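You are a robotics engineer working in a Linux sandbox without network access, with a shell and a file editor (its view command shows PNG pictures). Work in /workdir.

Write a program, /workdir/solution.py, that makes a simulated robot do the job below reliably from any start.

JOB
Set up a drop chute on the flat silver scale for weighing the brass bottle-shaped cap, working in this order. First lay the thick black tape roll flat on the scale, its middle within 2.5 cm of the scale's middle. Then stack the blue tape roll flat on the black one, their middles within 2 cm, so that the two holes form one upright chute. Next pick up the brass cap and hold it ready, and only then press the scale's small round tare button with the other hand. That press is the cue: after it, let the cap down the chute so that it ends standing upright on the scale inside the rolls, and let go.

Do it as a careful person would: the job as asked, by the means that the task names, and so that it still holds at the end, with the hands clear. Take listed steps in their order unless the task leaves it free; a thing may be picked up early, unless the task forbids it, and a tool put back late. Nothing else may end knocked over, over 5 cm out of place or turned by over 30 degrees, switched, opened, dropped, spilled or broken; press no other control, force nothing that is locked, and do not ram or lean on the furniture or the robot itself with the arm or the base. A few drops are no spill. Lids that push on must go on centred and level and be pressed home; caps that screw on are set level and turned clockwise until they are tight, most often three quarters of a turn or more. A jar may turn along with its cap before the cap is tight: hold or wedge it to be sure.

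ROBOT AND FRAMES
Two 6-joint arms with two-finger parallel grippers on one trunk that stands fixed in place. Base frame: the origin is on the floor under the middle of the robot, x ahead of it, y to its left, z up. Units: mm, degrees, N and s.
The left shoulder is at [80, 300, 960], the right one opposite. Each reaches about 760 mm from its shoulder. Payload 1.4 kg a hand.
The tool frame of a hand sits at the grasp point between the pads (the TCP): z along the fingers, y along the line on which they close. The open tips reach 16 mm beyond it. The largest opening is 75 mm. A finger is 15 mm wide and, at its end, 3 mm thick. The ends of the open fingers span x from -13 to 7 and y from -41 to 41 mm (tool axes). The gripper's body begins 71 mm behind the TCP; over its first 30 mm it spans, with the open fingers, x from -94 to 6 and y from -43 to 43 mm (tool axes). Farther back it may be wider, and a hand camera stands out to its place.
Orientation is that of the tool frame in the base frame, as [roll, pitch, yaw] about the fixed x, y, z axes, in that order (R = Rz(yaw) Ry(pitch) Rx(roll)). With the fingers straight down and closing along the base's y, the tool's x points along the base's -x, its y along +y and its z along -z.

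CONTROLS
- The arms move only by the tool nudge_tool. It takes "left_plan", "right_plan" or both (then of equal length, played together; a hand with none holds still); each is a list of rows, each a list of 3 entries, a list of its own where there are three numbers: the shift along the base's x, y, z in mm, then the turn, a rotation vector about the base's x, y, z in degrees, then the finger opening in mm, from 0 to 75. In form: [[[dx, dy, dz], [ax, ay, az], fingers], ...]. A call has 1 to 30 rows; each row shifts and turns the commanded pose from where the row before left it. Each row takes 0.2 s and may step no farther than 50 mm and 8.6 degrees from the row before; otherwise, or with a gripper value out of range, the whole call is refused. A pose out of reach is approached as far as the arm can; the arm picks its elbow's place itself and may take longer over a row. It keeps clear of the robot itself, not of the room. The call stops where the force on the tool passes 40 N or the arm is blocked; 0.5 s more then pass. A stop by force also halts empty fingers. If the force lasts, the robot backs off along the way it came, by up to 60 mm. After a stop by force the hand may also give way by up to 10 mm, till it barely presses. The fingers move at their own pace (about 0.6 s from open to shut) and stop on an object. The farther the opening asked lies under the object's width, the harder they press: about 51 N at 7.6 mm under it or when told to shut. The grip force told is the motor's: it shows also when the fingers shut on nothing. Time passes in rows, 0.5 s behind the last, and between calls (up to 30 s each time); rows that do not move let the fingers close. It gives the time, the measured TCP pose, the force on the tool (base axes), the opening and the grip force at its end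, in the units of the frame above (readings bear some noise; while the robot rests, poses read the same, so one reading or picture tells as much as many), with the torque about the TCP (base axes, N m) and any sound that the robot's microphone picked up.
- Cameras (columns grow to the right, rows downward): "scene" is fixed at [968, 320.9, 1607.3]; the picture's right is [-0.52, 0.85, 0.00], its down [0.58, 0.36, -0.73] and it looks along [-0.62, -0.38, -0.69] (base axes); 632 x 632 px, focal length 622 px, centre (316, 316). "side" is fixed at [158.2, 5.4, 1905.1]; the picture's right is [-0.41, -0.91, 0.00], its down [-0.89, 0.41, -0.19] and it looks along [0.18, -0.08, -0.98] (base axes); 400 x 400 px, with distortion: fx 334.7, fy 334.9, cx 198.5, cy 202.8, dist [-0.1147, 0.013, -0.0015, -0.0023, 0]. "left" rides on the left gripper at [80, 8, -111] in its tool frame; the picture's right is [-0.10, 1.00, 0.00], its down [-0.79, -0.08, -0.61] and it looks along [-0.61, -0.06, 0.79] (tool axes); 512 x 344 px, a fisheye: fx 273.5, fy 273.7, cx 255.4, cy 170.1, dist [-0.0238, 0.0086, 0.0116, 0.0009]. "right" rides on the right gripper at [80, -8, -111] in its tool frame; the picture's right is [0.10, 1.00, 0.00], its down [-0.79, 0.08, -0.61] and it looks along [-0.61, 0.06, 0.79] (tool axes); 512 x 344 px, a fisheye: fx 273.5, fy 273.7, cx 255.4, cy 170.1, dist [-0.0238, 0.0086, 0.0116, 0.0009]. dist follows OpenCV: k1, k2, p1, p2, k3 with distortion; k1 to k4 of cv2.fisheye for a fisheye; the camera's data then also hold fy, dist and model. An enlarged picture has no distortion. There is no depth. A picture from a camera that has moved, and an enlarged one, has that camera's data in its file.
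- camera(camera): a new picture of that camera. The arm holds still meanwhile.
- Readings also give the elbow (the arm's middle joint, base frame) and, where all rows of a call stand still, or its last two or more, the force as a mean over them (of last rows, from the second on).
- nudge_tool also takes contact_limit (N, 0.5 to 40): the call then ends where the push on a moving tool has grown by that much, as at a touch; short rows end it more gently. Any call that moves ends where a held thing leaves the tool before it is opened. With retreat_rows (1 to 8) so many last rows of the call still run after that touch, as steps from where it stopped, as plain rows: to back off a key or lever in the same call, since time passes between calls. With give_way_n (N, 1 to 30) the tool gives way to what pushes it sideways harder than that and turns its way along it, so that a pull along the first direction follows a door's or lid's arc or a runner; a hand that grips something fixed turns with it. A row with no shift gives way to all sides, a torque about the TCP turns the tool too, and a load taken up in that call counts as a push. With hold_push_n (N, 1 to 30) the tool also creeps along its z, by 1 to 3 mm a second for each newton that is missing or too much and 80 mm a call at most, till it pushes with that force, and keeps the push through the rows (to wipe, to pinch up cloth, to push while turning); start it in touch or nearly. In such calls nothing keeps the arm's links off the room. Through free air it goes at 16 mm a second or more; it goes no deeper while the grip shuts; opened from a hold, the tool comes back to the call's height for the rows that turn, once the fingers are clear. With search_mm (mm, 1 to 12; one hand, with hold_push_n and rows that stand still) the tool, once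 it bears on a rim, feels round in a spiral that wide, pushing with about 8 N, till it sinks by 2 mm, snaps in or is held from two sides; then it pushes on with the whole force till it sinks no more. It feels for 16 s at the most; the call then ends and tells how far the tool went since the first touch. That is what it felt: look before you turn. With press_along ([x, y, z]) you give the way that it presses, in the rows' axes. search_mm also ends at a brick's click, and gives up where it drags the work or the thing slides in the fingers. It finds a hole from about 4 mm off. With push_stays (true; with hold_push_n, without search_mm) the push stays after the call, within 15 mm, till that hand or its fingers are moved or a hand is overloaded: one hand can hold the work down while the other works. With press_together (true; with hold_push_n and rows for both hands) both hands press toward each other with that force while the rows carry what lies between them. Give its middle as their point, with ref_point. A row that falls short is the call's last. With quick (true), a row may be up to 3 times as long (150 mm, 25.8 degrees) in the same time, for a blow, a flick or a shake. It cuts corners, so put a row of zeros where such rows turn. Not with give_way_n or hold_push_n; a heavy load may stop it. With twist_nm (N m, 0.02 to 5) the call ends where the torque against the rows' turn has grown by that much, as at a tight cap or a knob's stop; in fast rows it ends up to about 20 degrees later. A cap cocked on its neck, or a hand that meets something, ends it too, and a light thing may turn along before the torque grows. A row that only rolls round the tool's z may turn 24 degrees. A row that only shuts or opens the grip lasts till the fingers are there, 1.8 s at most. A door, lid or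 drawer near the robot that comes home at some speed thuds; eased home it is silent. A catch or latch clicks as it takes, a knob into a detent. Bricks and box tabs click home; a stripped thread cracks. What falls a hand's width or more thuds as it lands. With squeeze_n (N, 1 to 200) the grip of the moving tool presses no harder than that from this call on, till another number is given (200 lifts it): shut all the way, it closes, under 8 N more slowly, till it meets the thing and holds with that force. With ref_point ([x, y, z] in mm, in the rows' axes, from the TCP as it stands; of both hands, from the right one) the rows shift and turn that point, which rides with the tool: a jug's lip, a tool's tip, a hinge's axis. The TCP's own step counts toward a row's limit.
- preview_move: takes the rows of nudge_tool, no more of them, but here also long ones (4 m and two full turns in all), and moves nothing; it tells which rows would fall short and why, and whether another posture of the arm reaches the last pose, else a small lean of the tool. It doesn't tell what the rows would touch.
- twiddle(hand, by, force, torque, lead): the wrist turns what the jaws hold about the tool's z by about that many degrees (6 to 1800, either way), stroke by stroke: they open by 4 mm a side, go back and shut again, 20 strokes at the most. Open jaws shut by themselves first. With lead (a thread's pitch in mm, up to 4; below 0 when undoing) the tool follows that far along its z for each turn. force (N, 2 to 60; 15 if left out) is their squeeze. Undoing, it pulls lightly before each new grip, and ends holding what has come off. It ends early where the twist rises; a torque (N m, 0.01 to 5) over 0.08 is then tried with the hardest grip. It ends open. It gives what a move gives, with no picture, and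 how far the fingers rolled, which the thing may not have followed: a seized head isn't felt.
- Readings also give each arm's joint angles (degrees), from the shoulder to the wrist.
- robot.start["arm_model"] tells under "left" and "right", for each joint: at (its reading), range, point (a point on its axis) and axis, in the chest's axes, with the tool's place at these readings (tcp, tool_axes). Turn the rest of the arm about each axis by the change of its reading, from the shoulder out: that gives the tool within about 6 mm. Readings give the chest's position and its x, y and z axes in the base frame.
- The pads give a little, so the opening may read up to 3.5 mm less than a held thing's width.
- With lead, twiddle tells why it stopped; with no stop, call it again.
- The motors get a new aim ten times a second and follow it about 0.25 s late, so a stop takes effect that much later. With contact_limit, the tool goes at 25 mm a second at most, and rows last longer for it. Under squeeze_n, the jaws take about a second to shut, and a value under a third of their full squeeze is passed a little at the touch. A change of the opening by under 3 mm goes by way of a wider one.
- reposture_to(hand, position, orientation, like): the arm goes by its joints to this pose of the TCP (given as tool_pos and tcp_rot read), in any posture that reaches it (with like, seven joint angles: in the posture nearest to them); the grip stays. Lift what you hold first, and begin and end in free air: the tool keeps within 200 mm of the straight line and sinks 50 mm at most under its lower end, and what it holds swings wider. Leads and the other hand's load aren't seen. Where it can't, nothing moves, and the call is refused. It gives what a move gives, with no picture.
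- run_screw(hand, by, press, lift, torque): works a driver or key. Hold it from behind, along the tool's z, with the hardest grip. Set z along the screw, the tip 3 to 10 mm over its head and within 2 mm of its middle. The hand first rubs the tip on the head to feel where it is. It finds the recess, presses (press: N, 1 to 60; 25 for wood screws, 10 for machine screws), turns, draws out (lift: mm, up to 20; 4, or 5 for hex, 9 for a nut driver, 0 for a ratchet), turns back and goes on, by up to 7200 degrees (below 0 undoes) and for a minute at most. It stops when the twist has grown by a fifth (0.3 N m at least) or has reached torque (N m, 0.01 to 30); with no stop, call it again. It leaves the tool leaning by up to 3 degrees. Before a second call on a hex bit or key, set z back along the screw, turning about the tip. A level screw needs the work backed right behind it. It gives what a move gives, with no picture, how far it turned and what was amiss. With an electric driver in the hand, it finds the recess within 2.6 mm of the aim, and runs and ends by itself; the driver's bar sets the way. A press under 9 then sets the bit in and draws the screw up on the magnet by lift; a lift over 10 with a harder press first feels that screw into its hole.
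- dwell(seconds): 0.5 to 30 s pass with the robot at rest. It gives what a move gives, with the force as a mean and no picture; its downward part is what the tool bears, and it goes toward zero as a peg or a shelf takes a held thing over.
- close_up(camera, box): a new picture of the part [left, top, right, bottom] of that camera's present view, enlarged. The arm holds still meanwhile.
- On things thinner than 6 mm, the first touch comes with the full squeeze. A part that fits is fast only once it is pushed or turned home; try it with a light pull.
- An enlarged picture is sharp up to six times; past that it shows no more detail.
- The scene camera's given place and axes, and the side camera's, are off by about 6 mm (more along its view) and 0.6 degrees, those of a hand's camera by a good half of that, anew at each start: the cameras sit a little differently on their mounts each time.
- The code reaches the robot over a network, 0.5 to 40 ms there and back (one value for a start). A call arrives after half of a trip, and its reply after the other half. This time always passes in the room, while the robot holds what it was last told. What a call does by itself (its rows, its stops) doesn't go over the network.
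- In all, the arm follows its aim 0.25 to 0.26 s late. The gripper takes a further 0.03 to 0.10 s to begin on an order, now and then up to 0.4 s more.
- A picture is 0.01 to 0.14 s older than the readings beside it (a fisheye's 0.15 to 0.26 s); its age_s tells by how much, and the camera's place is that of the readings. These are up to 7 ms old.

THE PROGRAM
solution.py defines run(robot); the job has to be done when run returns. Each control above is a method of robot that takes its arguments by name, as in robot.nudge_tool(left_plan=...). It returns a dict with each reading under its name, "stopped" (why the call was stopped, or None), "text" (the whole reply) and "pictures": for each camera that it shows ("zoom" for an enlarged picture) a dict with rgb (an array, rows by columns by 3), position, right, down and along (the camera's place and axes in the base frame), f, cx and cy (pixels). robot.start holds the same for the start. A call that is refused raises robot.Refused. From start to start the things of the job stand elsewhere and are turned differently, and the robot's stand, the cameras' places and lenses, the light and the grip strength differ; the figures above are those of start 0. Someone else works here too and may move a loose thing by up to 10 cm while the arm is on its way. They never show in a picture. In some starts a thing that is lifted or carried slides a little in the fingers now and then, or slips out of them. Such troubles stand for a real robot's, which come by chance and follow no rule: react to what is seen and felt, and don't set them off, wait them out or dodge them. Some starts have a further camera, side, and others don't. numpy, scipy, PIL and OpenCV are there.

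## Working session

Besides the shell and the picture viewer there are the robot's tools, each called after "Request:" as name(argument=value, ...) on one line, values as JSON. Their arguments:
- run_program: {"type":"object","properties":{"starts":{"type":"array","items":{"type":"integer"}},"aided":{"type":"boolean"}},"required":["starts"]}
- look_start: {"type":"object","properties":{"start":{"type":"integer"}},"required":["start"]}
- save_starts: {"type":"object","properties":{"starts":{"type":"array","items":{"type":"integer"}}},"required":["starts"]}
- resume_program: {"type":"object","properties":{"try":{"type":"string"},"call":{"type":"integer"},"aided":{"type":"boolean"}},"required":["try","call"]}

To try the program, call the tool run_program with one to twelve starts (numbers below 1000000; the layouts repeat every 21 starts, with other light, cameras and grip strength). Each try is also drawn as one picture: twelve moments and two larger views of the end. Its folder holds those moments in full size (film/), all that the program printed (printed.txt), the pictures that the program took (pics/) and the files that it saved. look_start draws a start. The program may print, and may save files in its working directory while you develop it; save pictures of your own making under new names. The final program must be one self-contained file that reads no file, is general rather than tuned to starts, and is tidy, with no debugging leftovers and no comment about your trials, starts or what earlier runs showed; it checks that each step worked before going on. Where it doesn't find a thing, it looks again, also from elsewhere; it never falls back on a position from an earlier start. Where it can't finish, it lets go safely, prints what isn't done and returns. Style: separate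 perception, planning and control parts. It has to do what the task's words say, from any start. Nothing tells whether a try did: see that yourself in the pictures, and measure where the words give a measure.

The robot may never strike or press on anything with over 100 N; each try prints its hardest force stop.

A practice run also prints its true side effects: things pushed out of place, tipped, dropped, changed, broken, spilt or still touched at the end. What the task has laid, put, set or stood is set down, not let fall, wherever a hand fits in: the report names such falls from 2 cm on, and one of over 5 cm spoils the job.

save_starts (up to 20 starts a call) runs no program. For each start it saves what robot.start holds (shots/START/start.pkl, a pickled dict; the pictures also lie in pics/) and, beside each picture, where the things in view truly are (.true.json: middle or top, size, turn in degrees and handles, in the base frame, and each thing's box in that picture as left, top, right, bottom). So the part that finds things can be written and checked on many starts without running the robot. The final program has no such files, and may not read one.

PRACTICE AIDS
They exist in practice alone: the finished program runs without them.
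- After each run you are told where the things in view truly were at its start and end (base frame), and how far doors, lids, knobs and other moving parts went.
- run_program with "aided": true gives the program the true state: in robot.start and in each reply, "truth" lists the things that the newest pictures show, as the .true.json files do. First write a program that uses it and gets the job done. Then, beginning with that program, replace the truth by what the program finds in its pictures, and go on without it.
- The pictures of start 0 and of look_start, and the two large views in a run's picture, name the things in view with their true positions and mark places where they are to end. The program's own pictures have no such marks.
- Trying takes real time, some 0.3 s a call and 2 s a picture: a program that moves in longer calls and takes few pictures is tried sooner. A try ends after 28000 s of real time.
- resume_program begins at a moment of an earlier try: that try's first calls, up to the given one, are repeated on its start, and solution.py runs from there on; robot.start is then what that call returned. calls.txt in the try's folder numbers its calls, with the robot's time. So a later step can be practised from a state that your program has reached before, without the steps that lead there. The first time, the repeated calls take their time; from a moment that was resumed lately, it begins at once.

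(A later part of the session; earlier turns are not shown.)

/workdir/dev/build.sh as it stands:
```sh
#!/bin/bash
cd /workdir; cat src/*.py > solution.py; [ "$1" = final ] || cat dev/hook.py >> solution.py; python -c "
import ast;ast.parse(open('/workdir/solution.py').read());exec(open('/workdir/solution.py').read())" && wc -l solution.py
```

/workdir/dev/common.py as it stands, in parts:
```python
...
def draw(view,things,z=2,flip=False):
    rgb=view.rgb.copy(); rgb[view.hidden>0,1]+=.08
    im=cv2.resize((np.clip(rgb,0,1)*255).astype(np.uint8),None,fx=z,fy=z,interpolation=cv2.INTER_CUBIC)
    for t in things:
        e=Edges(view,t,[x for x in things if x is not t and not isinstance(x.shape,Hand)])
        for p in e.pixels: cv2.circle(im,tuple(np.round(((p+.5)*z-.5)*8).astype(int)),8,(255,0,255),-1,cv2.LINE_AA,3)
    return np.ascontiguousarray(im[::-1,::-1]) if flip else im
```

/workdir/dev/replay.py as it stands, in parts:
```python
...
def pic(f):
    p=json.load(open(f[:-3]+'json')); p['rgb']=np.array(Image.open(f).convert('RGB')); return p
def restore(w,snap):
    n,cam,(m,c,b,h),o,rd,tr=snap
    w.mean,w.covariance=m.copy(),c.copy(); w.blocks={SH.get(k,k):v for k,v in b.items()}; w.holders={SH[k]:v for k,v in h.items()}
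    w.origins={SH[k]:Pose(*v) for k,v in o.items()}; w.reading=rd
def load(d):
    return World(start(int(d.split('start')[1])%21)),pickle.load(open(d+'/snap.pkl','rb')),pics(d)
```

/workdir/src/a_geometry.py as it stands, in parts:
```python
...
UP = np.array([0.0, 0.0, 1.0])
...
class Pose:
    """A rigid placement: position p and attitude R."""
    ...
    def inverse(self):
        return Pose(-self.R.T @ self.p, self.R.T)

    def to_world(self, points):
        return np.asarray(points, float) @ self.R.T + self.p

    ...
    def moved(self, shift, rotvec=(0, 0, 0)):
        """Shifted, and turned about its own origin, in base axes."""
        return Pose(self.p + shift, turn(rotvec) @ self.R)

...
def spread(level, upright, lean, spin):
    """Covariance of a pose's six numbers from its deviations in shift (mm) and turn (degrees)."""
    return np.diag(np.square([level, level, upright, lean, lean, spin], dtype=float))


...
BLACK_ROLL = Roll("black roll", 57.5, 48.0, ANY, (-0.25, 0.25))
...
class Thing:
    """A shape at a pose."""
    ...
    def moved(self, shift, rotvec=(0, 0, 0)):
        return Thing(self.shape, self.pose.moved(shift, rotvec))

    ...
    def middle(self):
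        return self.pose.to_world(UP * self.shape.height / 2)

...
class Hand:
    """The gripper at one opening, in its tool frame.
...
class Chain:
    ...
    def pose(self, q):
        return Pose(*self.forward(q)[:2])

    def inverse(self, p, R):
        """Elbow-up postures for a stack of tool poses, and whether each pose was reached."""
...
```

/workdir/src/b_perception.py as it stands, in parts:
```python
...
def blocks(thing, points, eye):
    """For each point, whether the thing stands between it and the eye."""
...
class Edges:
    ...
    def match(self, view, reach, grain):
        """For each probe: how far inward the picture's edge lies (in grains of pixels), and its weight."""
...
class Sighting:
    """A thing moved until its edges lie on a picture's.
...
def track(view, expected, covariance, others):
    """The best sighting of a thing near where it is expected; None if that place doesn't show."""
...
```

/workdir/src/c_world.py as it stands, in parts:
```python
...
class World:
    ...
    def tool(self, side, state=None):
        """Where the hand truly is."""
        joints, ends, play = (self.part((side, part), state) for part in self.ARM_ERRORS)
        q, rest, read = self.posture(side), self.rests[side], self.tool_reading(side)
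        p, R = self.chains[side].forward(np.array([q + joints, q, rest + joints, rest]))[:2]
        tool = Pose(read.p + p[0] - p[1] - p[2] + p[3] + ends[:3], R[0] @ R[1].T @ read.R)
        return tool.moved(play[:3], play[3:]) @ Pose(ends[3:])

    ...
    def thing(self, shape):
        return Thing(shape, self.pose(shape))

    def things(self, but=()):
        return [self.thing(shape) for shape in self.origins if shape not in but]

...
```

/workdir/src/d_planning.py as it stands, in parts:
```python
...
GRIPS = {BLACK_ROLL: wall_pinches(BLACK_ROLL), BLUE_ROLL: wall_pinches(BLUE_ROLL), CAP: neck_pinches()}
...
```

```bash
cd /workdir && grep -H "sight_swung" runs/0{16,17,18,19,21,22,26,28,29,30,33}*/log.txt | cut -c1-120; echo; python - <<'EOF'
import glob,re,numpy as np
# cumulative shortfall over runs of consecutive short downward moves
rows=[]
for f in sorted(glob.glob('/workdir/runs/0[123]*/log.txt')):
    if int(f.split('/')[-2][:3])<16: continue
    seq=[];step=''
    for l in open(f):
        if '==' in l: step=l.split('==')[1].strip()
        m=re.match(r'\s*(\d+) t\d+ ([lr]) (\d+) cmd \[(.*?)\] lag \[(.*?)\] F \[(.*?)\] w (\S+) (\S+)',l)
        if m:
            c=np.array(m[4].split(),float);g=np.array(m[5].split(),float)
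            if c[2]<-1.5 and np.hypot(*c[:2])<25 and int(m[3])>3 and 'hold_ready' not in step:
                seq.append((int(m[1]),c[2],g[2],float(m[7])))
                rows.append((sum(s[2] for s in seq),g[2],c[2],f.split('/')[-2],int(m[1]),step,len(seq)))
            else: seq=[]
        elif 'LOOK' in l: seq=[]
rows.sort(reverse=True)
print(len(rows))
for r in rows[:30]: print(np.round(r[:3],1),r[3:])
a=np.array([r[:3] for r in rows]); print(np.percentile(a[:,0],[50,90,99,99.9]),np.percentile(a[:,1],[50,90,99,99.9]))
print('poor progress:')
for r in rows:
    if r[2]<-5 and r[1]>-0.75*r[2]: print(np.round(r[:3],1),r[3:])
EOF
```

```text
runs/017_start4/log.txt: 66 -- sight_swung  left True 0.3s
runs/017_start5/log.txt: 75 -- sight_swung  left True 0.2s
runs/017_start6/log.txt: 66 -- sight_swung  left True 0.3s
runs/018_start2/log.txt:173 -- sight_swung  left True 0.6s
runs/018_start4/log.txt:177 -- sight_swung  left True 0.6s
runs/018_start9/log.txt:265 -- sight_swung  left True 0.4s
runs/022_start8/log.txt: 37 -- sight_swung  left True 0.3s
runs/026_start10/log.txt:182 -- sight_swung  left True 0.4s
runs/029_start6/log.txt:442 -- sight_swung  left True 0.5s
runs/033_start66/log.txt: 42 -- sight_swung  left True 0.4s
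runs/033_start69/log.txt: 37 -- sight_swung  left False 0.2s

4082
[115.4   7.  -12.7] ('022_start7', 182, 'find_again blue roll', 9)
[108.4  12.3 -13.2] ('022_start7', 181, 'find_again blue roll', 8)
[ 96.1  12.6 -13.7] ('022_start7', 180, 'find_again blue roll', 7)
[ 94.1  17.3 -11.7] ('022_start7', 223, 'find_again blue roll', 7)
[ 83.5  13.4 -14. ] ('022_start7', 179, 'find_again blue roll', 6)
[80.4  5.4 -8.5] ('028_start6', 188, 'find_again black roll', 9)
[ 79.6  29.  -17. ] ('028_start19', 597, 'find_again black roll', 4)
[ 79.6  17.9 -11.8] ('022_start7', 259, 'find_again blue roll', 6)
[ 76.8  10.9 -12.5] ('022_start7', 222, 'find_again blue roll', 6)
[ 75.   18.8 -18.6] ('028_start19', 433, 'find_again black roll', 4)
[75.   8.2 -8.7] ('028_start6', 187, 'find_again black roll', 8)
[ 74.5  10.7 -11.2] ('029_start6', 531, 'set_down left', 10)
[ 73.1  10.4 -11.4] ('029_start6', 467, 'set_down left', 10)
[ 72.6  32.9 -20.3] ('028_start15', 278, 'find_again black roll', 3)
[71.5 15.8 -7.1] ('029_start6', 499, 'set_down left', 8)
[ 71.4  32.8 -19.9] ('028_start15', 241, 'find_again black roll', 3)
[ 71.1  28.5 -21.7] ('022_start9', 234, 'find_again blue roll', 3)
[71.  21.6 -9.3] ('028_start6', 130, 'find_again black roll', 10)
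[ 70.1  13.5 -14.6] ('022_start7', 178, 'find_again blue roll', 5)
[ 67.7  29.1 -19.9] ('028_start19', 522, 'find_again black roll', 3)
[66.8  8.2 -9.3] ('028_start6', 186, 'find_again black roll', 7)
[ 66.3  28.4 -19.5] ('028_start19', 559, 'find_again black roll', 3)
[ 65.9  11.2 -13.8] ('022_start7', 221, 'find_again blue roll', 5)
[64.6  6.4 -6.8] ('029_start6', 489, 'set_down left', 11)
[63.8  5.2 -5.6] ('029_start6', 530, 'set_down left', 9)
[62.7  5.4 -5.7] ('029_start6', 466, 'set_down left', 9)
[62.4  6.5 -7.1] ('028_start15', 302, 'find_again black roll', 9)
[62.   7.  -7.3] ('028_start15', 338, 'find_again black roll', 9)
[61.9 14.5 -3.6] ('029_start6', 402, 'set_down left', 9)
[ 61.7  10.7 -12.8] ('022_start7', 258, 'find_again blue roll', 5)
[ 2.     11.29   55.7    83.2489] [ 0.7     6.     15.719  28.9595]
poor progress:
[108.4  12.3 -13.2] ('022_start7', 181, 'find_again blue roll', 8)
[ 96.1  12.6 -13.7] ('022_start7', 180, 'find_again blue roll', 7)
[ 94.1  17.3 -11.7] ('022_start7', 223, 'find_again blue roll', 7)
[ 83.5  13.4 -14. ] ('022_start7', 179, 'find_again blue roll', 6)
[ 79.6  29.  -17. ] ('028_start19', 597, 'find_again black roll', 4)
[ 79.6  17.9 -11.8] ('022_start7', 259, 'find_again blue roll', 6)
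[ 76.8  10.9 -12.5] ('022_start7', 222, 'find_again blue roll', 6)
[ 75.   18.8 -18.6] ('028_start19', 433, 'find_again black roll', 4)
[75.   8.2 -8.7] ('028_start6', 187, 'find_again black roll', 8)
[ 74.5  10.7 -11.2] ('029_start6', 531, 'set_down left', 10)
[ 73.1  10.4 -11.4] ('029_start6', 467, 'set_down left', 10)
[ 72.6  32.9 -20.3] ('028_start15', 278, 'find_again black roll', 3)
[71.5 15.8 -7.1] ('029_start6', 499, 'set_down left', 8)
[ 71.4  32.8 -19.9] ('028_start15', 241, 'find_again black roll', 3)
[ 71.1  28.5 -21.7] ('022_start9', 234, 'find_again blue roll', 3)
[71.  21.6 -9.3] ('028_start6', 130, 'find_again black roll', 10)
[ 70.1  13.5 -14.6] ('022_start7', 178, 'find_again blue roll', 5)
[ 67.7  29.1 -19.9] ('028_start19', 522, 'find_again black roll', 3)
[66.8  8.2 -9.3] ('028_start6', 186, 'find_again black roll', 7)
[ 66.3  28.4 -19.5] ('028_start19', 559, 'find_again black roll', 3)
[ 65.9  11.2 -13.8] ('022_start7', 221, 'find_again blue roll', 5)
[64.6  6.4 -6.8] ('029_start6', 489, 'set_down left', 11)
[63.8  5.2 -5.6] ('029_start6', 530, 'set_down left', 9)
[62.7  5.4 -5.7] ('029_start6', 466, 'set_down left', 9)
[62.4  6.5 -7.1] ('028_start15', 302, 'find_again black roll', 9)
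[62.   7.  -7.3] ('028_start15', 338, 'find_again black roll', 9)
[ 61.7  10.7 -12.8] ('022_start7', 258, 'find_again blue roll', 5)
[61.2  6.9 -7.4] ('022_start9', 221, 'find_again blue roll', 9)
[60.4  6.  -6.2] ('029_start6', 519, 'set_down left', 11)
[58.6  5.6 -6.1] ('029_start6', 529, 'set_down left', 8)
[ 58.6   8.6 -10. ] ('028_start6', 185, 'find_again black roll', 6)
[58.2  6.9 -6.8] ('029_start6', 488, 'set_down left', 10)
[57.3  5.6 -6.2] ('029_start6', 465, 'set_down left', 8)
[ 56.6  14.1 -15.1] ('022_start7', 177, 'find_again blue roll', 4)
[ 56.2  17.3 -19.9] ('028_start19', 432, 'find_again black roll', 3)
[55.9  6.7 -7.5] ('028_start15', 301, 'find_again black roll', 8)
[55.7  7.  -7.1] ('029_start6', 498, 'set_down left', 7)
[ 55.7  34.8 -22.3] ('028_start15', 314, 'find_again black roll', 2)
[55.   7.1 -7.5] ('028_start15', 337, 'find_again black roll', 8)
[ 54.7  12.7 -14.9] ('022_start7', 220, 'find_again blue roll', 4)
[54.4  6.  -6.3] ('029_start6', 518, 'set_down left', 10)
[54.3  7.2 -7.6] ('022_start9', 220, 'find_again blue roll', 8)
[ 54.3  15.7 -19.9] ('028_start19', 470, 'find_again black roll', 3)
[53.1  5.8 -5.9] ('029_start6', 455, 'set_down left', 9)
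[53.   5.6 -6.7] ('029_start6', 528, 'set_down left', 7)
[52.3  6.2 -7.8] ('028_start19', 123, 'find_again black roll', 10)
[51.9  5.8 -6.7] ('028_start15', 135, 'find_again black roll', 10)
[51.7  6.1 -6.4] ('029_start6', 464, 'set_down left', 7)
[ 51.6  14.5 -19.3] ('028_start19', 634, 'find_again black roll', 3)
[51.3  6.6 -6.9] ('029_start6', 487, 'set_down left', 9)
[ 51.   11.5 -14.3] ('022_start7', 257, 'find_again blue roll', 4)
[ 50.6  16.2 -17.7] ('028_start19', 596, 'find_again black roll', 3)
[ 50.    8.9 -11.2] ('028_start6', 184, 'find_again black roll', 5)
[49.2  7.2 -7.6] ('028_start15', 300, 'find_again black roll', 7)
[48.7  6.9 -7.3] ('029_start6', 497, 'set_down left', 6)
[48.4  6.1 -6.5] ('029_start6', 517, 'set_down left', 9)
[47.9  7.2 -7.8] ('028_start15', 336, 'find_again black roll', 7)
[47.9  5.2 -5.4] ('029_start6', 391, 'set_down left', 9)
[47.4  5.9 -7.5] ('029_start6', 527, 'set_down left', 6)
[47.3  5.8 -6.1] ('029_start6', 454, 'set_down left', 8)
[47.1  7.2 -7.8] ('022_start9', 219, 'find_again blue roll', 7)
[44.9  5.5 -5.8] ('028_start19', 546, 'find_again black roll', 9)
[44.7  6.8 -7.2] ('029_start6', 486, 'set_down left', 8)
[44.5  4.7 -5.2] ('028_start6', 118, 'find_again black roll', 10)
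[44.2  5.  -5.4] ('028_start15', 265, 'find_again black roll', 9)
[44.   5.2 -5.6] ('028_start19', 457, 'find_again black roll', 9)
[44.   4.9 -5.1] ('028_start19', 419, 'find_again black roll', 9)
[43.9  4.9 -5.1] ('028_start19', 583, 'find_again black roll', 9)
[42.7  5.4 -5.6] ('029_start6', 390, 'set_down left', 8)
[ 42.6  20.3 -23. ] ('022_start9', 233, 'find_again blue roll', 2)
[ 42.5  14.5 -15.6] ('022_start7', 176, 'find_again blue roll', 3)
[42.3  5.2 -5.7] ('028_start19', 509, 'find_again black roll', 9)
[42.3  6.3 -6.7] ('029_start6', 516, 'set_down left', 8)
[42.2  4.9 -5.2] ('028_start15', 228, 'find_again black roll', 9)
[ 42.   14.1 -15.9] ('022_start7', 219, 'find_again blue roll', 3)
[42.   7.7 -7.8] ('028_start15', 299, 'find_again black roll', 6)
[41.8  6.6 -8.1] ('029_start6', 496, 'set_down left', 5)
[41.5  7.1 -7.9] ('029_start6', 526, 'set_down left', 5)
[41.5  6.1 -6.3] ('029_start6', 453, 'set_down left', 7)
[41.4  5.6 -6.8] ('029_start6', 428, 'set_down left', 6)
[ 41.1  10.7 -11.6] ('028_start6', 183, 'find_again black roll', 4)
[40.7  7.6 -8.1] ('028_start15', 335, 'find_again black roll', 6)
[40.2  7.4 -7.3] ('029_start6', 462, 'set_down left', 5)
[39.9  7.7 -8. ] ('022_start9', 218, 'find_again blue roll', 6)
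[39.8  5.2 -5.4] ('028_start6', 117, 'find_again black roll', 9)
[39.8  4.6 -6.1] ('029_start6', 399, 'set_down left', 6)
[ 39.7  18.9 -21.5] ('028_start15', 277, 'find_again black roll', 2)
[ 39.5  13.5 -15.1] ('022_start7', 256, 'find_again blue roll', 3)
[39.4  5.8 -5.9] ('028_start19', 545, 'find_again black roll', 8)
[39.2  5.4 -5.6] ('028_start15', 264, 'find_again black roll', 8)
[39.1  5.1 -5.5] ('028_start19', 418, 'find_again black roll', 8)
[39.   5.  -5.7] ('028_start19', 582, 'find_again black roll', 8)
[ 38.9  18.6 -21.1] ('028_start19', 431, 'find_again black roll', 2)
[38.8  5.5 -5.8] ('028_start19', 456, 'find_again black roll', 8)
[ 38.6  18.5 -21. ] ('028_start19', 469, 'find_again black roll', 2)
[ 38.6  18.5 -21.1] ('028_start15', 240, 'find_again black roll', 2)
[ 38.6  18.7 -21.1] ('028_start19', 521, 'find_again black roll', 2)
[38.   4.5 -5.2] ('028_start19', 109, 'find_again black roll', 8)
[ 37.9  17.7 -21.3] ('028_start19', 558, 'find_again black roll', 2)
[37.9  7.  -7.3] ('029_start6', 485, 'set_down left', 7)
[37.8  5.  -5.3] ('028_start6', 126, 'find_again black roll', 6)
[37.7 23.2 -8. ] ('022_start7', 187, 'find_again blue roll', 3)
[37.3  5.2 -5.4] ('028_start15', 227, 'find_again black roll', 8)
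[37.3  5.6 -5.8] ('029_start6', 389, 'set_down left', 7)
[ 37.1  17.8 -20.7] ('028_start19', 633, 'find_again black roll', 2)
[37.1  5.7 -5.4] ('028_start19', 508, 'find_again black roll', 8)
[37.1  5.  -5.2] ('028_start19', 620, 'find_again black roll', 8)
[36.6  6.6 -7.4] ('028_start19', 118, 'find_again black roll', 5)
[36.   6.5 -7. ] ('029_start6', 515, 'set_down left', 7)
[35.8  6.3 -7.2] ('029_start6', 427, 'set_down left', 5)
[35.4  6.1 -6.5] ('029_start6', 452, 'set_down left', 6)
[35.2  7.4 -8.9] ('029_start6', 495, 'set_down left', 4)
[35.2  5.4 -6.9] ('029_start6', 398, 'set_down left', 5)
[34.6  5.4 -5.6] ('028_start6', 116, 'find_again black roll', 8)
[34.4  7.1 -8.6] ('029_start6', 525, 'set_down left', 4)
[34.3  7.4 -8.3] ('028_start15', 298, 'find_again black roll', 5)
[34.   5.7 -6. ] ('028_start19', 581, 'find_again black roll', 7)
[34.   5.5 -5.6] ('028_start19', 417, 'find_again black roll', 7)
[33.8  5.6 -6. ] ('028_start15', 263, 'find_again black roll', 7)
[33.6  5.9 -6.2] ('028_start19', 544, 'find_again black roll', 7)
[33.5  5.2 -5.4] ('028_start19', 108, 'find_again black roll', 7)
[33.3  5.9 -6. ] ('028_start19', 455, 'find_again black roll', 7)
[33.1  7.9 -8.3] ('028_start15', 334, 'find_again black roll', 5)
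[32.8  5.3 -5.9] ('028_start6', 125, 'find_again black roll', 5)
[32.2  5.  -5.4] ('028_start15', 120, 'find_again black roll', 7)
[32.2  7.8 -8.2] ('022_start9', 217, 'find_again blue roll', 5)
[32.1  5.4 -5.8] ('028_start15', 226, 'find_again black roll', 7)
[32.1  5.2 -5.5] ('028_start19', 619, 'find_again black roll', 7)
[ 31.9   9.5 -10. ] ('018_start10', 291, 'set_down left blue roll', 7)
[31.7  5.5 -6.4] ('029_start6', 388, 'set_down left', 6)
[31.4  5.4 -5.6] ('028_start19', 507, 'find_again black roll', 7)
[30.9  7.1 -7.5] ('029_start6', 484, 'set_down left', 6)
[30.7  7.2 -7.8] ('028_start15', 129, 'find_again black roll', 4)
[ 30.4  11.  -12.2] ('028_start6', 182, 'find_again black roll', 3)
[30.   7.3 -7.5] ('028_start19', 117, 'find_again black roll', 4)
[29.8  6.8 -7.1] ('029_start6', 397, 'set_down left', 4)
[29.5  6.8 -7.2] ('029_start6', 514, 'set_down left', 6)
[29.5  6.8 -7.6] ('029_start6', 426, 'set_down left', 4)
[29.3  6.4 -6.6] ('029_start6', 451, 'set_down left', 5)
[29.2  5.6 -6.3] ('028_start6', 115, 'find_again black roll', 7)
[28.5  5.6 -6. ] ('028_start19', 416, 'find_again black roll', 6)
[28.3  6.  -6.1] ('028_start19', 580, 'find_again black roll', 6)
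[28.3  5.4 -6.2] ('028_start19', 107, 'find_again black roll', 6)
[28.2  6.  -6.4] ('028_start15', 262, 'find_again black roll', 6)
[ 28.   13.9 -17.4] ('022_start7', 175, 'find_again blue roll', 2)
[ 27.9  15.2 -16.5] ('022_start7', 218, 'find_again blue roll', 2)
[27.7  6.  -6.6] ('028_start19', 543, 'find_again black roll', 6)
[27.4  6.  -6.3] ('028_start19', 454, 'find_again black roll', 6)
[27.2  5.4 -5.8] ('028_start15', 119, 'find_again black roll', 6)
[27.   8.3 -9.5] ('029_start6', 460, 'set_down left', 3)
[26.9  8.  -8.5] ('028_start15', 297, 'find_again black roll', 4)
[26.9  5.5 -5.8] ('028_start19', 618, 'find_again black roll', 6)
[26.7  5.8 -6.2] ('028_start15', 225, 'find_again black roll', 6)
[26.2  6.2 -6.6] ('029_start6', 387, 'set_down left', 5)
[ 26.   13.8 -16.2] ('022_start7', 255, 'find_again blue roll', 2)
[26.   5.6 -5.9] ('028_start19', 506, 'find_again black roll', 6)
[25.2  7.8 -8.9] ('028_start15', 333, 'find_again black roll', 4)
[24.4  8.  -8.4] ('022_start9', 216, 'find_again blue roll', 4)
[24.  24.  -5.5] ('026_start5', 147, 'set_down left blue roll', 1)
[23.8  7.3 -7.7] ('029_start6', 483, 'set_down left', 5)
[23.6  6.  -6.5] ('028_start6', 114, 'find_again black roll', 6)
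[23.5  7.5 -8.2] ('028_start15', 128, 'find_again black roll', 3)
[23.1  5.  -5.2] ('029_start6', 416, 'set_down left', 5)
[22.9  6.4 -6.7] ('029_start6', 450, 'set_down left', 4)
[22.9  6.1 -6.3] ('028_start19', 106, 'find_again black roll', 5)
[22.9  5.9 -6.4] ('028_start19', 415, 'find_again black roll', 5)
[22.7  7.2 -8. ] ('029_start6', 425, 'set_down left', 3)
[22.7  7.1 -7.9] ('028_start19', 116, 'find_again black roll', 3)
[22.7  7.  -7.4] ('029_start6', 513, 'set_down left', 5)
[22.7  6.4 -8.3] ('028_start6', 123, 'find_again black roll', 3)
[ 22.3  22.3 -23.7] ('022_start9', 232, 'find_again blue roll', 1)
[22.3  6.1 -6.3] ('028_start19', 579, 'find_again black roll', 5)
[22.2  6.1 -6.7] ('028_start15', 261, 'find_again black roll', 5)
[21.8  5.8 -6.2] ('028_start15', 118, 'find_again black roll', 5)
[ 21.7  21.4 -24.8] ('018_start1', 146, 'set_down left blue roll', 2)
[21.7  6.6 -6.7] ('028_start19', 542, 'find_again black roll', 5)
[21.4  6.2 -6.5] ('028_start19', 453, 'find_again black roll', 5)
[21.4  5.7 -6.3] ('028_start19', 617, 'find_again black roll', 5)
[ 20.9  20.9 -23.1] ('028_start15', 313, 'find_again black roll', 1)
[20.9  6.3 -7.5] ('027_start10', 36, 'set_down left', 5)
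[20.9  6.1 -6.4] ('028_start15', 224, 'find_again black roll', 5)
[ 20.8  20.8 -21.7] ('028_start15', 276, 'find_again black roll', 1)
[20.6  7.9 -8.2] ('023_start4', 113, 'set_down left blue roll', 5)
[20.4  5.9 -6.3] ('028_start19', 505, 'find_again black roll', 5)
[ 20.3  20.3 -21.5] ('028_start19', 430, 'find_again black roll', 1)
[ 20.3  10.  -10.6] ('029_start6', 493, 'set_down left', 2)
[ 20.2  20.2 -21.7] ('028_start19', 557, 'find_again black roll', 1)
[ 20.1  20.1 -21.6] ('028_start15', 239, 'find_again black roll', 1)
[ 20.1  20.1 -21.7] ('028_start19', 468, 'find_again black roll', 1)
[ 20.1   9.8 -10.5] ('029_start6', 523, 'set_down left', 2)
[ 20.   20.  -21.4] ('028_start19', 594, 'find_again black roll', 1)
[20.   6.5 -6.8] ('029_start6', 386, 'set_down left', 4)
[ 19.9  19.9 -21.7] ('028_start19', 520, 'find_again black roll', 1)
[ 19.4  10.8 -13.5] ('028_start6', 181, 'find_again black roll', 2)
[ 19.3  19.3 -21.5] ('028_start19', 632, 'find_again black roll', 1)
[19.2 19.2 -6.9] ('028_start6', 191, 'find_again black roll', 1)
[18.9  8.1 -8.6] ('028_start15', 296, 'find_again black roll', 3)
[18.7  9.4 -9.7] ('029_start6', 459, 'set_down left', 2)
[18.6 18.6 -8.7] ('018_start13', 183, 'set_down left blue roll', 1)
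[18.1  5.2 -5.6] ('029_start6', 415, 'set_down left', 4)
[17.8  8.6 -9.4] ('029_start6', 395, 'set_down left', 2)
[17.6  6.2 -6.8] ('028_start6', 113, 'find_again black roll', 5)
[17.4  8.7 -8.8] ('028_start15', 332, 'find_again black roll', 3)
[17.   6.2 -6.5] ('028_start19', 414, 'find_again black roll', 4)
[16.8  6.2 -6.5] ('028_start19', 105, 'find_again black roll', 4)
[16.5  7.3 -8.1] ('029_start6', 482, 'set_down left', 4)
[16.5  6.7 -6.8] ('029_start6', 449, 'set_down left', 3)
[16.4  8.1 -8.6] ('022_start9', 215, 'find_again blue roll', 3)
[16.2  6.2 -6.4] ('028_start19', 578, 'find_again black roll', 4)
[16.1  6.5 -7. ] ('028_start15', 260, 'find_again black roll', 4)
[16.   7.3 -9. ] ('028_start15', 127, 'find_again black roll', 2)
[16.   6.5 -7.4] ('021_start1001', 169, 'set_down right blue roll', 4)
[16.   6.1 -6.1] ('028_start15', 117, 'find_again black roll', 4)
[15.8  6.9 -7.3] ('022_start4', 91, 'set_down left scale', 3)
[15.7  7.2 -7.6] ('029_start6', 512, 'set_down left', 4)
[15.7  6.2 -6.6] ('028_start19', 616, 'find_again black roll', 4)
[15.6  7.6 -8.2] ('028_start19', 115, 'find_again black roll', 2)
[15.5  7.6 -8.5] ('029_start6', 424, 'set_down left', 2)
[15.2  7.9 -8.3] ('019_start46', 197, 'set_down left blue roll', 4)
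[15.2  6.2 -6.6] ('028_start19', 452, 'find_again black roll', 4)
[15.1  6.5 -6.9] ('028_start19', 541, 'find_again black roll', 4)
[14.9  8.9 -9. ] ('026_start8', 238, 'set_down left blue roll', 3)
[14.8  8.3 -8.6] ('030_start2', 164, 'set_down left blue roll', 4)
[14.8  6.2 -6.7] ('028_start15', 223, 'find_again black roll', 4)
[14.6  8.7 -9. ] ('019_start44', 172, 'set_down left blue roll', 4)
[14.5  7.6 -8.3] ('022_start7', 186, 'find_again blue roll', 2)
[14.5  6.9 -7.3] ('016_start21', 161, 'set_down left blue roll', 4)
[14.5  6.8 -7.4] ('019_start49', 202, 'set_down left blue roll', 5)
[14.5  6.2 -6.5] ('028_start19', 504, 'find_again black roll', 4)
[14.4  9.  -9.4] ('022_start8', 273, 'set_down left blue roll', 3)
[14.2  6.  -7.5] ('033_start66', 155, 'set_down left blue roll', 3)
[13.7  8.2 -8.6] ('019_start49', 209, 'set_down left blue roll', 4)
[13.5  6.6 -6.9] ('029_start6', 385, 'set_down left', 3)
[13.4  7.  -7.3] ('018_start4', 49, 'set_down left scale', 4)
[12.9  5.6 -5.9] ('029_start6', 414, 'set_down left', 3)
[12.7  7.3 -7.7] ('019_start50', 48, 'set_down left scale', 3)
[12.6  9.4 -9.9] ('027_start10', 130, 'set_down left blue roll', 3)
[12.5  9.  -9.4] ('018_start16', 186, 'set_down left blue roll', 3)
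[12.5  8.3 -8.8] ('021_start1010', 159, 'set_down left blue roll', 3)
[12.5  7.9 -8.3] ('018_start4', 256, 'set_down left blue roll', 3)
[12.4  7.2 -7.4] ('019_start46', 49, 'set_down left scale', 3)
[ 12.2  12.2 -11.6] ('033_start73', 69, 'set_down right scale', 1)
[12.2  9.4 -9.8] ('019_start52', 171, 'set_down left blue roll', 3)
[12.   7.9 -8.2] ('018_start17', 214, 'set_down left blue roll', 3)
[11.9  9.4 -9.8] ('030_start18', 191, 'set_down left blue roll', 3)
[11.9  7.7 -8.1] ('018_start12', 104, 'set_down right black roll', 3)
[11.8 11.8 -8.6] ('026_start0', 138, 'set_down left blue roll', 1)
[11.8  8.7 -9.5] ('019_start50', 178, 'set_down left blue roll', 2)
[11.7  7.3 -7.5] ('021_start1005', 50, 'set_down left scale', 4)
[11.6  6.2 -6.9] ('024_start7', 35, 'set_down left black roll', 2)
[11.6  9.2 -9.7] ('021_start1005', 150, 'set_down left blue roll', 3)
[11.5  9.  -9.3] ('021_start1016', 151, 'set_down left blue roll', 3)
[11.5  8.3 -8.5] ('021_start1013', 159, 'set_down left blue roll', 3)
[11.4  9.4 -9.9] ('033_start73', 182, 'set_down left blue roll', 3)
[11.4  8.6 -8.9] ('016_start8', 157, 'set_down left blue roll', 3)
[11.4  6.9 -6.8] ('028_start6', 112, 'find_again black roll', 4)
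[11.4  5.5 -6.6] ('021_start1001', 158, 'set_down right blue roll', 2)
[11.3  8.6 -8.7] ('018_start10', 139, 'set_down left scale', 2)
[11.3  8.6 -8.9] ('030_start18', 117, 'set_down right black roll', 2)
[11.3  5.1 -6.1] ('018_start4', 183, 'set_down left', 2)
[11.2  5.3 -6. ] ('019_start43', 182, 'set_down left blue roll', 2)
[11.1  7.2 -7.6] ('021_start1010', 49, 'set_down left scale', 3)
[10.9  8.8 -9.1] ('019_start53', 154, 'set_down left blue roll', 3)
[10.9  8.8 -9.1] ('016_start11', 128, 'set_down left blue roll', 3)
[10.9  8.6 -8.7] ('021_start1005', 89, 'set_down right black roll', 2)
[10.8  6.2 -6.6] ('028_start19', 413, 'find_again black roll', 3)
[10.6  8.4 -8.9] ('024_start7', 44, 'set_down left black roll', 3)
[10.5  9.5 -9.8] ('016_start18', 217, 'set_down left blue roll', 4)
[10.5  8.6 -8.5] ('021_start1001', 54, 'set_down left scale', 2)
[10.4  8.6 -9.2] ('029_start15', 145, 'set_down right', 2)
[10.4  7.2 -7.5] ('016_start14', 132, 'set_down right blue roll', 3)
[10.4  5.7 -7.1] ('022_start7', 359, 'find_again blue roll', 3)
[10.4  6.8 -7.2] ('026_start11', 50, 'set_down left scale', 4)
[ 10.3  10.3 -10.7] ('029_start6', 522, 'set_down left', 1)
[ 10.3  10.3 -11. ] ('029_start6', 492, 'set_down left', 1)
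[10.3  7.  -7.4] ('021_start1016', 48, 'set_down left scale', 3)
[10.3  8.2 -8.3] ('019_start49', 91, 'set_down right black roll', 2)
[ 10.2  10.2 -11. ] ('030_start18', 138, 'find_again brass cap', 1)
[10.2  7.3 -7.6] ('021_start1007', 153, 'set_down left blue roll', 3)
[10.2  7.  -8.7] ('022_start2', 257, 'set_down left blue roll', 3)
[10.1  7.6 -7.7] ('019_start44', 48, 'set_down left scale', 3)
[10.   6.2 -6.5] ('028_start19', 577, 'find_again black roll', 3)
[ 9.9  7.1 -7.6] ('028_start1', 184, 'set_down left', 3)
[ 9.8  6.7 -7.3] ('022_start0', 269, 'set_down left blue roll', 4)
[ 9.8  6.2 -7.3] ('029_start6', 448, 'set_down left', 2)
[ 9.8  5.1 -6.2] ('028_start1', 343, 'set_down left black roll', 2)
[ 9.6  8.3 -8.7] ('024_start7', 121, 'set_down left blue roll', 3)
[ 9.6  6.8 -6.8] ('028_start15', 259, 'find_again black roll', 3)
[ 9.5  7.5 -7.7] ('026_start14', 48, 'set_down left scale', 2)
[ 9.5  7.5 -8.3] ('016_start18', 119, 'set_down right black roll', 2)
[ 9.5  7.3 -7.6] ('016_start14', 40, 'set_down left scale', 2)
[ 9.5  6.1 -6.7] ('028_start19', 615, 'find_again black roll', 3)
[ 9.4  7.5 -8.1] ('019_start47', 154, 'set_down left blue roll', 3)
[  9.3   9.3 -10.1] ('029_start6', 458, 'set_down left', 1)
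[ 9.3  7.7 -7.4] ('019_start53', 49, 'set_down left scale', 3)
[ 9.2  9.2 -9.8] ('029_start6', 394, 'set_down left', 1)
[ 9.2  9.2 -9.9] ('028_start6', 121, 'find_again black roll', 1)
[ 9.1  4.9 -5.4] ('029_start15', 194, 'set_down right', 2)
[ 9.1  6.8 -7.5] ('030_start20', 160, 'set_down left blue roll', 3)
[ 9.   6.4 -6.7] ('028_start19', 451, 'find_again black roll', 3)
[ 8.9  7.6 -8. ] ('028_start17', 184, 'set_down left', 3)
[ 8.7  8.7 -9.4] ('028_start15', 126, 'find_again black roll', 1)
[ 8.7  6.6 -7.6] ('022_start1', 258, 'set_down left blue roll', 3)
[ 8.6  6.7 -8.2] ('022_start1', 195, 'set_down right black roll', 3)
[ 8.6  6.6 -6.8] ('028_start19', 540, 'find_again black roll', 3)
[ 8.6  6.5 -6.7] ('028_start15', 222, 'find_again black roll', 3)
[ 8.3  8.3 -8.9] ('022_start9', 214, 'find_again blue roll', 2)
[ 8.3  5.9 -6.7] ('028_start19', 503, 'find_again black roll', 3)
[ 8.2  8.2 -8.5] ('028_start17', 175, 'set_down left', 1)
[ 8.1  7.7 -8. ] ('030_start12', 93, 'set_down right black roll', 4)
[ 8.   8.  -7.5] ('026_start10', 75, 'set_down right scale', 1)
[ 8.   8.  -8.2] ('028_start19', 114, 'find_again black roll', 1)
[ 8.   7.  -7.3] ('019_start42', 165, 'set_down left blue roll', 3)
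[ 8.   4.5 -5.6] ('016_start19', 34, 'set_down left scale', 2)
[ 7.9  7.9 -9. ] ('029_start6', 423, 'set_down left', 1)
[ 7.5  7.7 -7.5] ('018_start2', 50, 'set_down left scale', 3)
[ 7.5  7.6 -7.5] ('016_start11', 41, 'set_down left scale', 3)
[ 7.3  7.  -7.4] ('030_start18', 50, 'set_down left scale', 3)
[ 7.2  8.  -7.6] ('030_start2', 49, 'set_down left scale', 3)
[ 7.   7.  -5.9] ('026_start14', 94, 'set_down right black roll', 1)
[ 6.9  6.9 -5.3] ('033_start66', 43, 'set_down left scale', 1)
[ 6.9  6.9 -6. ] ('028_start19', 217, 'set_down left scale', 1)
[ 6.9  6.8 -7. ] ('029_start6', 384, 'set_down left', 2)
[ 6.8  5.2 -5.1] ('021_start1010', 151, 'set_down left blue roll', 5)
[ 6.7  6.7 -7.2] ('026_start14', 249, 'set_down right blue roll', 1)
[ 6.6  6.6 -7. ] ('030_start2', 42, 'set_down left scale', 1)
[ 6.5  7.1 -7.4] ('028_start15', 508, 'find_again black roll', 3)
[ 6.5  7.1 -7.4] ('016_start18', 77, 'set_down left scale', 3)
[ 6.5  5.8 -7.5] ('022_start13', 219, 'set_down right black roll', 2)
[ 6.4  6.4 -7.2] ('027_start10', 32, 'set_down left', 1)
[ 6.3  6.3 -7.1] ('026_start11', 42, 'set_down left scale', 1)
[ 6.3  6.3 -7.3] ('029_start19', 381, 'set_down left blue roll', 1)
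[ 6.2  6.2 -6. ] ('016_start21', 158, 'set_down left blue roll', 1)
[ 6.   6.  -6.8] ('018_start13', 248, 'set_down right blue roll', 1)
[ 6.   5.1 -5.3] ('029_start1', 145, 'take_hold left brass cap', 2)
[ 6.   4.6 -5.8] ('033_start64', 43, 'set_down left scale', 2)
[ 5.9  5.9 -6. ] ('019_start43', 181, 'set_down left blue roll', 1)
[ 5.9  5.9 -7. ] ('018_start4', 41, 'set_down left scale', 1)
[ 5.9  5.9 -7.4] ('022_start9', 394, 'set_down left blue roll', 1)
[ 5.9  5.9 -7.7] ('021_start1001', 157, 'set_down right blue roll', 1)
[ 5.9  8.5 -8.6] ('019_start52', 64, 'set_down left scale', 3)
[ 5.7  5.9 -7.7] ('028_start17', 76, 'find_again scale', 2)
[ 5.7  5.7 -6.9] ('018_start3', 177, 'set_down left blue roll', 1)
[ 5.6  5.6 -6.5] ('025_start9', 33, 'set_down left black roll', 1)
[ 5.4  5.4 -5.4] ('028_start15', 173, 'take_hold right blue roll', 1)
[ 5.4  5.4 -6.1] ('019_start51', 153, 'set_down left blue roll', 1)
[ 5.4  5.8 -5.9] ('022_start8', 272, 'set_down left blue roll', 2)
[ 5.3  6.2 -7.8] ('019_start46', 151, 'take_hold left brass cap', 2)
[ 5.2  5.2 -6.2] ('026_start11', 204, 'set_down right blue roll', 1)
[ 5.   5.  -5.8] ('029_start6', 479, 'set_down left', 1)
[ 4.7  4.2 -5.2] ('033_start69', 153, 'set_down left blue roll', 5)
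[ 4.6  4.6 -6.1] ('018_start4', 255, 'set_down left blue roll', 2)
[ 4.5  6.7 -6.7] ('028_start6', 111, 'find_again black roll', 3)
[ 4.4  4.4 -5.4] ('029_start19', 271, 'set_down left', 1)
[ 3.9  4.  -5.3] ('022_start2', 251, 'set_down left blue roll', 4)
[ 3.7  4.7 -5.2] ('018_start9', 275, 'set_down left', 2)
[ 3.5  4.6 -5.5] ('018_start16', 185, 'set_down left blue roll', 2)
[ 3.   7.2 -5.9] ('027_start10', 124, 'set_down left blue roll', 6)
[ 0.8  4.9 -6.2] ('022_start0', 261, 'set_down left blue roll', 5)
```

```bash
cd /workdir && cat dev/replay.py; python - <<'EOF'
import glob,re,numpy as np
out=[]
for f in sorted(glob.glob('/workdir/runs/0[123]*/log.txt')):
    if int(f.split('/')[-2][:3]) not in (16,17,18,19,21,30,33): continue
    seq=[];step=''
    def flush(drop):
        s=seq[:-1] if drop else seq
        if s: out.append((max(np.cumsum([x[2] for x in s])),f.split('/')[-2],s[0][0],step,[(x[1],x[2]) for x in s]))
    for l in open(f):
        m=re.match(r'\s*(\d+) t\d+ ([lr]) (\d+) cmd \[(.*?)\] lag \[(.*?)\] F \[(.*?)\] w (\S+) (\S+)',l)
        if m:
            c=np.array(m[4].split(),float);g=np.array(m[5].split(),float)
            if c[2]<0.5 and np.hypot(*c[:2])<25 and int(m[3])>3 and 'hold_ready' not in step: seq.append((int(m[1]),float(c[2]),float(g[2])))
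            else: flush(int(m[3])==3 and c[2]<-1); seq=[]
        elif 'LOOK' in l or '==' in l: flush(False); seq=[]
        if '==' in l: step=l.split('==')[1].strip()
out.sort(reverse=True); print(len(out))
for o in out[:14]: print(round(o[0],1),*o[1:])
EOF
```

```text
exec(open('dev/common.py').read())
SH={s.name:s for s in LOOSE}; SH.update(b0=FIXTURES[0],b1=FIXTURES[1])
def pics(d):
    calls=[int(l.split()[0]) for l in open(d+'/calls.txt') if l.split()[-1] in('camera','close_up')]
    fs=[f for f in sorted(glob.glob(d+'/pics/*.png')) if not os.path.basename(f).startswith('000_')]
    assert len(calls)==len(fs),(len(calls),len(fs))
    return dict(zip(calls,fs))
def pic(f):
    p=json.load(open(f[:-3]+'json')); p['rgb']=np.array(Image.open(f).convert('RGB')); return p
def restore(w,snap):
    n,cam,(m,c,b,h),o,rd,tr=snap
    w.mean,w.covariance=m.copy(),c.copy(); w.blocks={SH.get(k,k):v for k,v in b.items()}; w.holders={SH[k]:v for k,v in h.items()}
    w.origins={SH[k]:Pose(*v) for k,v in o.items()}; w.reading=rd
def load(d):
    return World(start(int(d.split('start')[1])%21)),pickle.load(open(d+'/snap.pkl','rb')),pics(d)
740
31.9 018_start10 285 set_down left blue roll [(-6.8, 3.5), (-4.4, 3.9), (-3.9, 3.2), (-3.3, 3.2), (-3.2, 2.8), (-8.8, 5.8), (-10.0, 9.5)]
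21.7 018_start1 145 set_down left blue roll [(-4.8, 0.3), (-24.8, 21.4), (0.0, -2.7)]
20.3 033_start73 69 set_down right scale [(-11.6, 12.2), (-11.7, 4.9), (-8.3, 3.0), (-5.2, 0.2)]
19.3 019_start43 181 set_down left blue roll [(-6.0, 5.9), (-6.0, 5.3), (-5.4, -0.4), (-5.6, 3.5), (-7.5, 5.0)]
18.6 018_start13 183 set_down left blue roll [(-8.7, 18.6), (0.0, 0.0)]
17.9 016_start11 119 set_down left blue roll [(-5.4, 0.7), (-41.8, 1.0), (-21.5, 7.9), (-14.7, 6.9), (-10.9, 0.8), (-5.7, 0.6)]
17.7 019_start53 144 set_down left blue roll [(-5.1, 1.4), (-42.2, 0.4), (-21.4, 8.4), (-14.9, 7.5), (-11.2, -1.2), (-4.0, 0.9)]
17.7 016_start18 156 take_hold left brass cap [(-2.1, 5.0), (-4.6, 7.6), (-6.8, 5.1), (-5.9, -0.9)]
17.0 017_start5 59 take_hold left brass cap [(-14.8, -0.4), (-7.1, 4.1), (-5.3, 2.7), (-2.7, 2.5), (-2.5, 2.2), (-2.2, 2.2), (-2.2, 2.1), (-2.1, 1.6)]
16.6 019_start50 169 set_down left blue roll [(-6.0, 0.5), (-41.8, 1.2), (-21.5, 12.5), (-17.0, 0.6), (-8.8, 1.8), (-4.7, -2.6)]
16.0 021_start1001 166 set_down right blue roll [(-6.6, 4.4), (-5.0, 1.7), (-7.7, 3.4), (-7.4, 6.5)]
15.8 021_start1016 141 set_down left blue roll [(-5.6, 0.6), (-41.8, 1.0), (-21.6, 7.0), (-14.4, 7.2), (-10.8, -1.3), (-3.5, 1.3)]
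15.8 018_start17 61 find_again black roll [(-15.9, 7.0), (-11.4, 7.4), (-9.4, 1.4), (-4.9, -1.2)]
15.6 021_start1010 147 set_down left blue roll [(-4.8, 3.4), (-43.3, -3.0), (-20.1, 0.3), (-10.2, 0.9), (-5.1, 5.2), (-5.2, 3.4), (-3.4, 3.1), (-3.1, 2.3)]
```

```bash
cd /workdir && dev/build.sh final >/dev/null && cat dev/common.py | head -20 && cat > dev/slid.py <<'EOF'
exec(open('dev/replay.py').read())
w,snaps,P=load('runs/033_start69')
s=[x for x in snaps if x[0]==35][0]; restore(w,s)
view=w.view('left',pic(P[35])); th=w.thing(BLACK_ROLL); others=w.things(but=[BLACK_ROLL])
T=s[5]['duct tape']; print('est',th.middle,th.pose.lean,'true',T['centre'],T['tilt'])
print('sd',np.sqrt(np.diag(w.covariance)[w.blocks[BLACK_ROLL]]).round(1))
sg=track(view,th,spread(2,2,3,3),others); print('track',sg.support,sg.share,sg.thing.middle,sg.thing.pose.lean)
up=Thing(BLACK_ROLL,Pose(th.middle-24*UP))
for dz in (0,8,16,24):
  for t in (th,up):
    sg=Sighting(view,t.moved(-dz*UP),spread(4,4,4,4),others); print(dz,round(sg.support,2),round(sg.share,2),sg.thing.middle.round(1),round(sg.thing.pose.lean,1))
print('wall pinch depths',[(round(180-g.lean),round(48-g.to_world(Hand.TIP)[2],1)) for g in GRIPS[BLACK_ROLL].poses[::2]])
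g=w.pose(BLACK_ROLL).inverse()@w.tool('left'); print('tip in roll',g.to_world(Hand.TIP),180-g.lean)
Image.fromarray(draw(view,w.things(),2,True)).save('dev/v.png')
EOF
python dev/slid.py
```

```text
import sys,os,pickle,glob,json,time
os.environ['OMP_NUM_THREADS']='1'; os.environ['OPENBLAS_NUM_THREADS']='1'
exec(''.join(open(f).read() for f in sorted(glob.glob('/workdir/src/*.py'))))
cv2.setNumThreads(1)
from PIL import Image
np.set_printoptions(suppress=True,linewidth=200,precision=1)
def start(s): return pickle.load(open(f'/workdir/shots/{s}/start.pkl','rb'))
def truth(s):
    T={}
    for k in (s%21,s%21+21,s):
      for f in glob.glob(f'/workdir/shots/{k}/pics/*.true.json'):
        for t in json.load(open(f))['things']: T[t['name']]=t
    return T
def true_things(T):
    o={}
    for n,s in [('duct tape',BLACK_ROLL),('masking tape',BLUE_ROLL),('parts scale',SCALE),('brass master cap',CAP)]:
        if n in T: o[n]=Thing(s,Pose([*T[n]['centre'][:2],T[n]['foot_top_z'][0]],turn([0,0,T[n]['yaw']])))
    for n,s in zip(['left start button','right start button'],FIXTURES):
        if n in T: o[n]=Thing(s,Pose([*T[n]['centre'][:2],900]))
    return o
est [433.6 470.1 951.8] 9.304347300770305 true [432.0, 470.0, 936.0] 2
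sd [1.7 1.4 2.  3.5 1.5 3.3]
track 0.3951922449026559 0.7789473684210526 [438.4 470.7 937.3] 5.473257417377581
0 0.21 0.78 [434.8 470.2 952.4] 10.5
0 0.16 0.71 [434.3 470.  952. ] 0.4
8 0.38 0.87 [436.9 470.6 941.1] 9.5
8 0.16 0.76 [434.9 470.4 941.8] 2.4
16 0.67 0.79 [438.  470.6 936. ] 2.8
16 0.36 0.77 [432.2 469.5 936. ] 1.8
24 0.2 0.8 [436.4 469.9 924.1] 10.0
24 0.21 0.81 [438.  470.6 929. ] 1.6
wall pinch depths [(20, np.float64(30.0)), (25, np.float64(30.0)), (30, np.float64(30.0)), (35, np.float64(30.0)), (40, np.float64(30.0)), (45, np.float64(26.2)), (50, np.float64(22.6)), (55, np.float64(19.4)), (60, np.float64(16.5)), (65, np.float64(13.7)), (70, np.float64(11.0))]
tip in roll [ 17.  -44.9  20.6] 49.79755810327913
```

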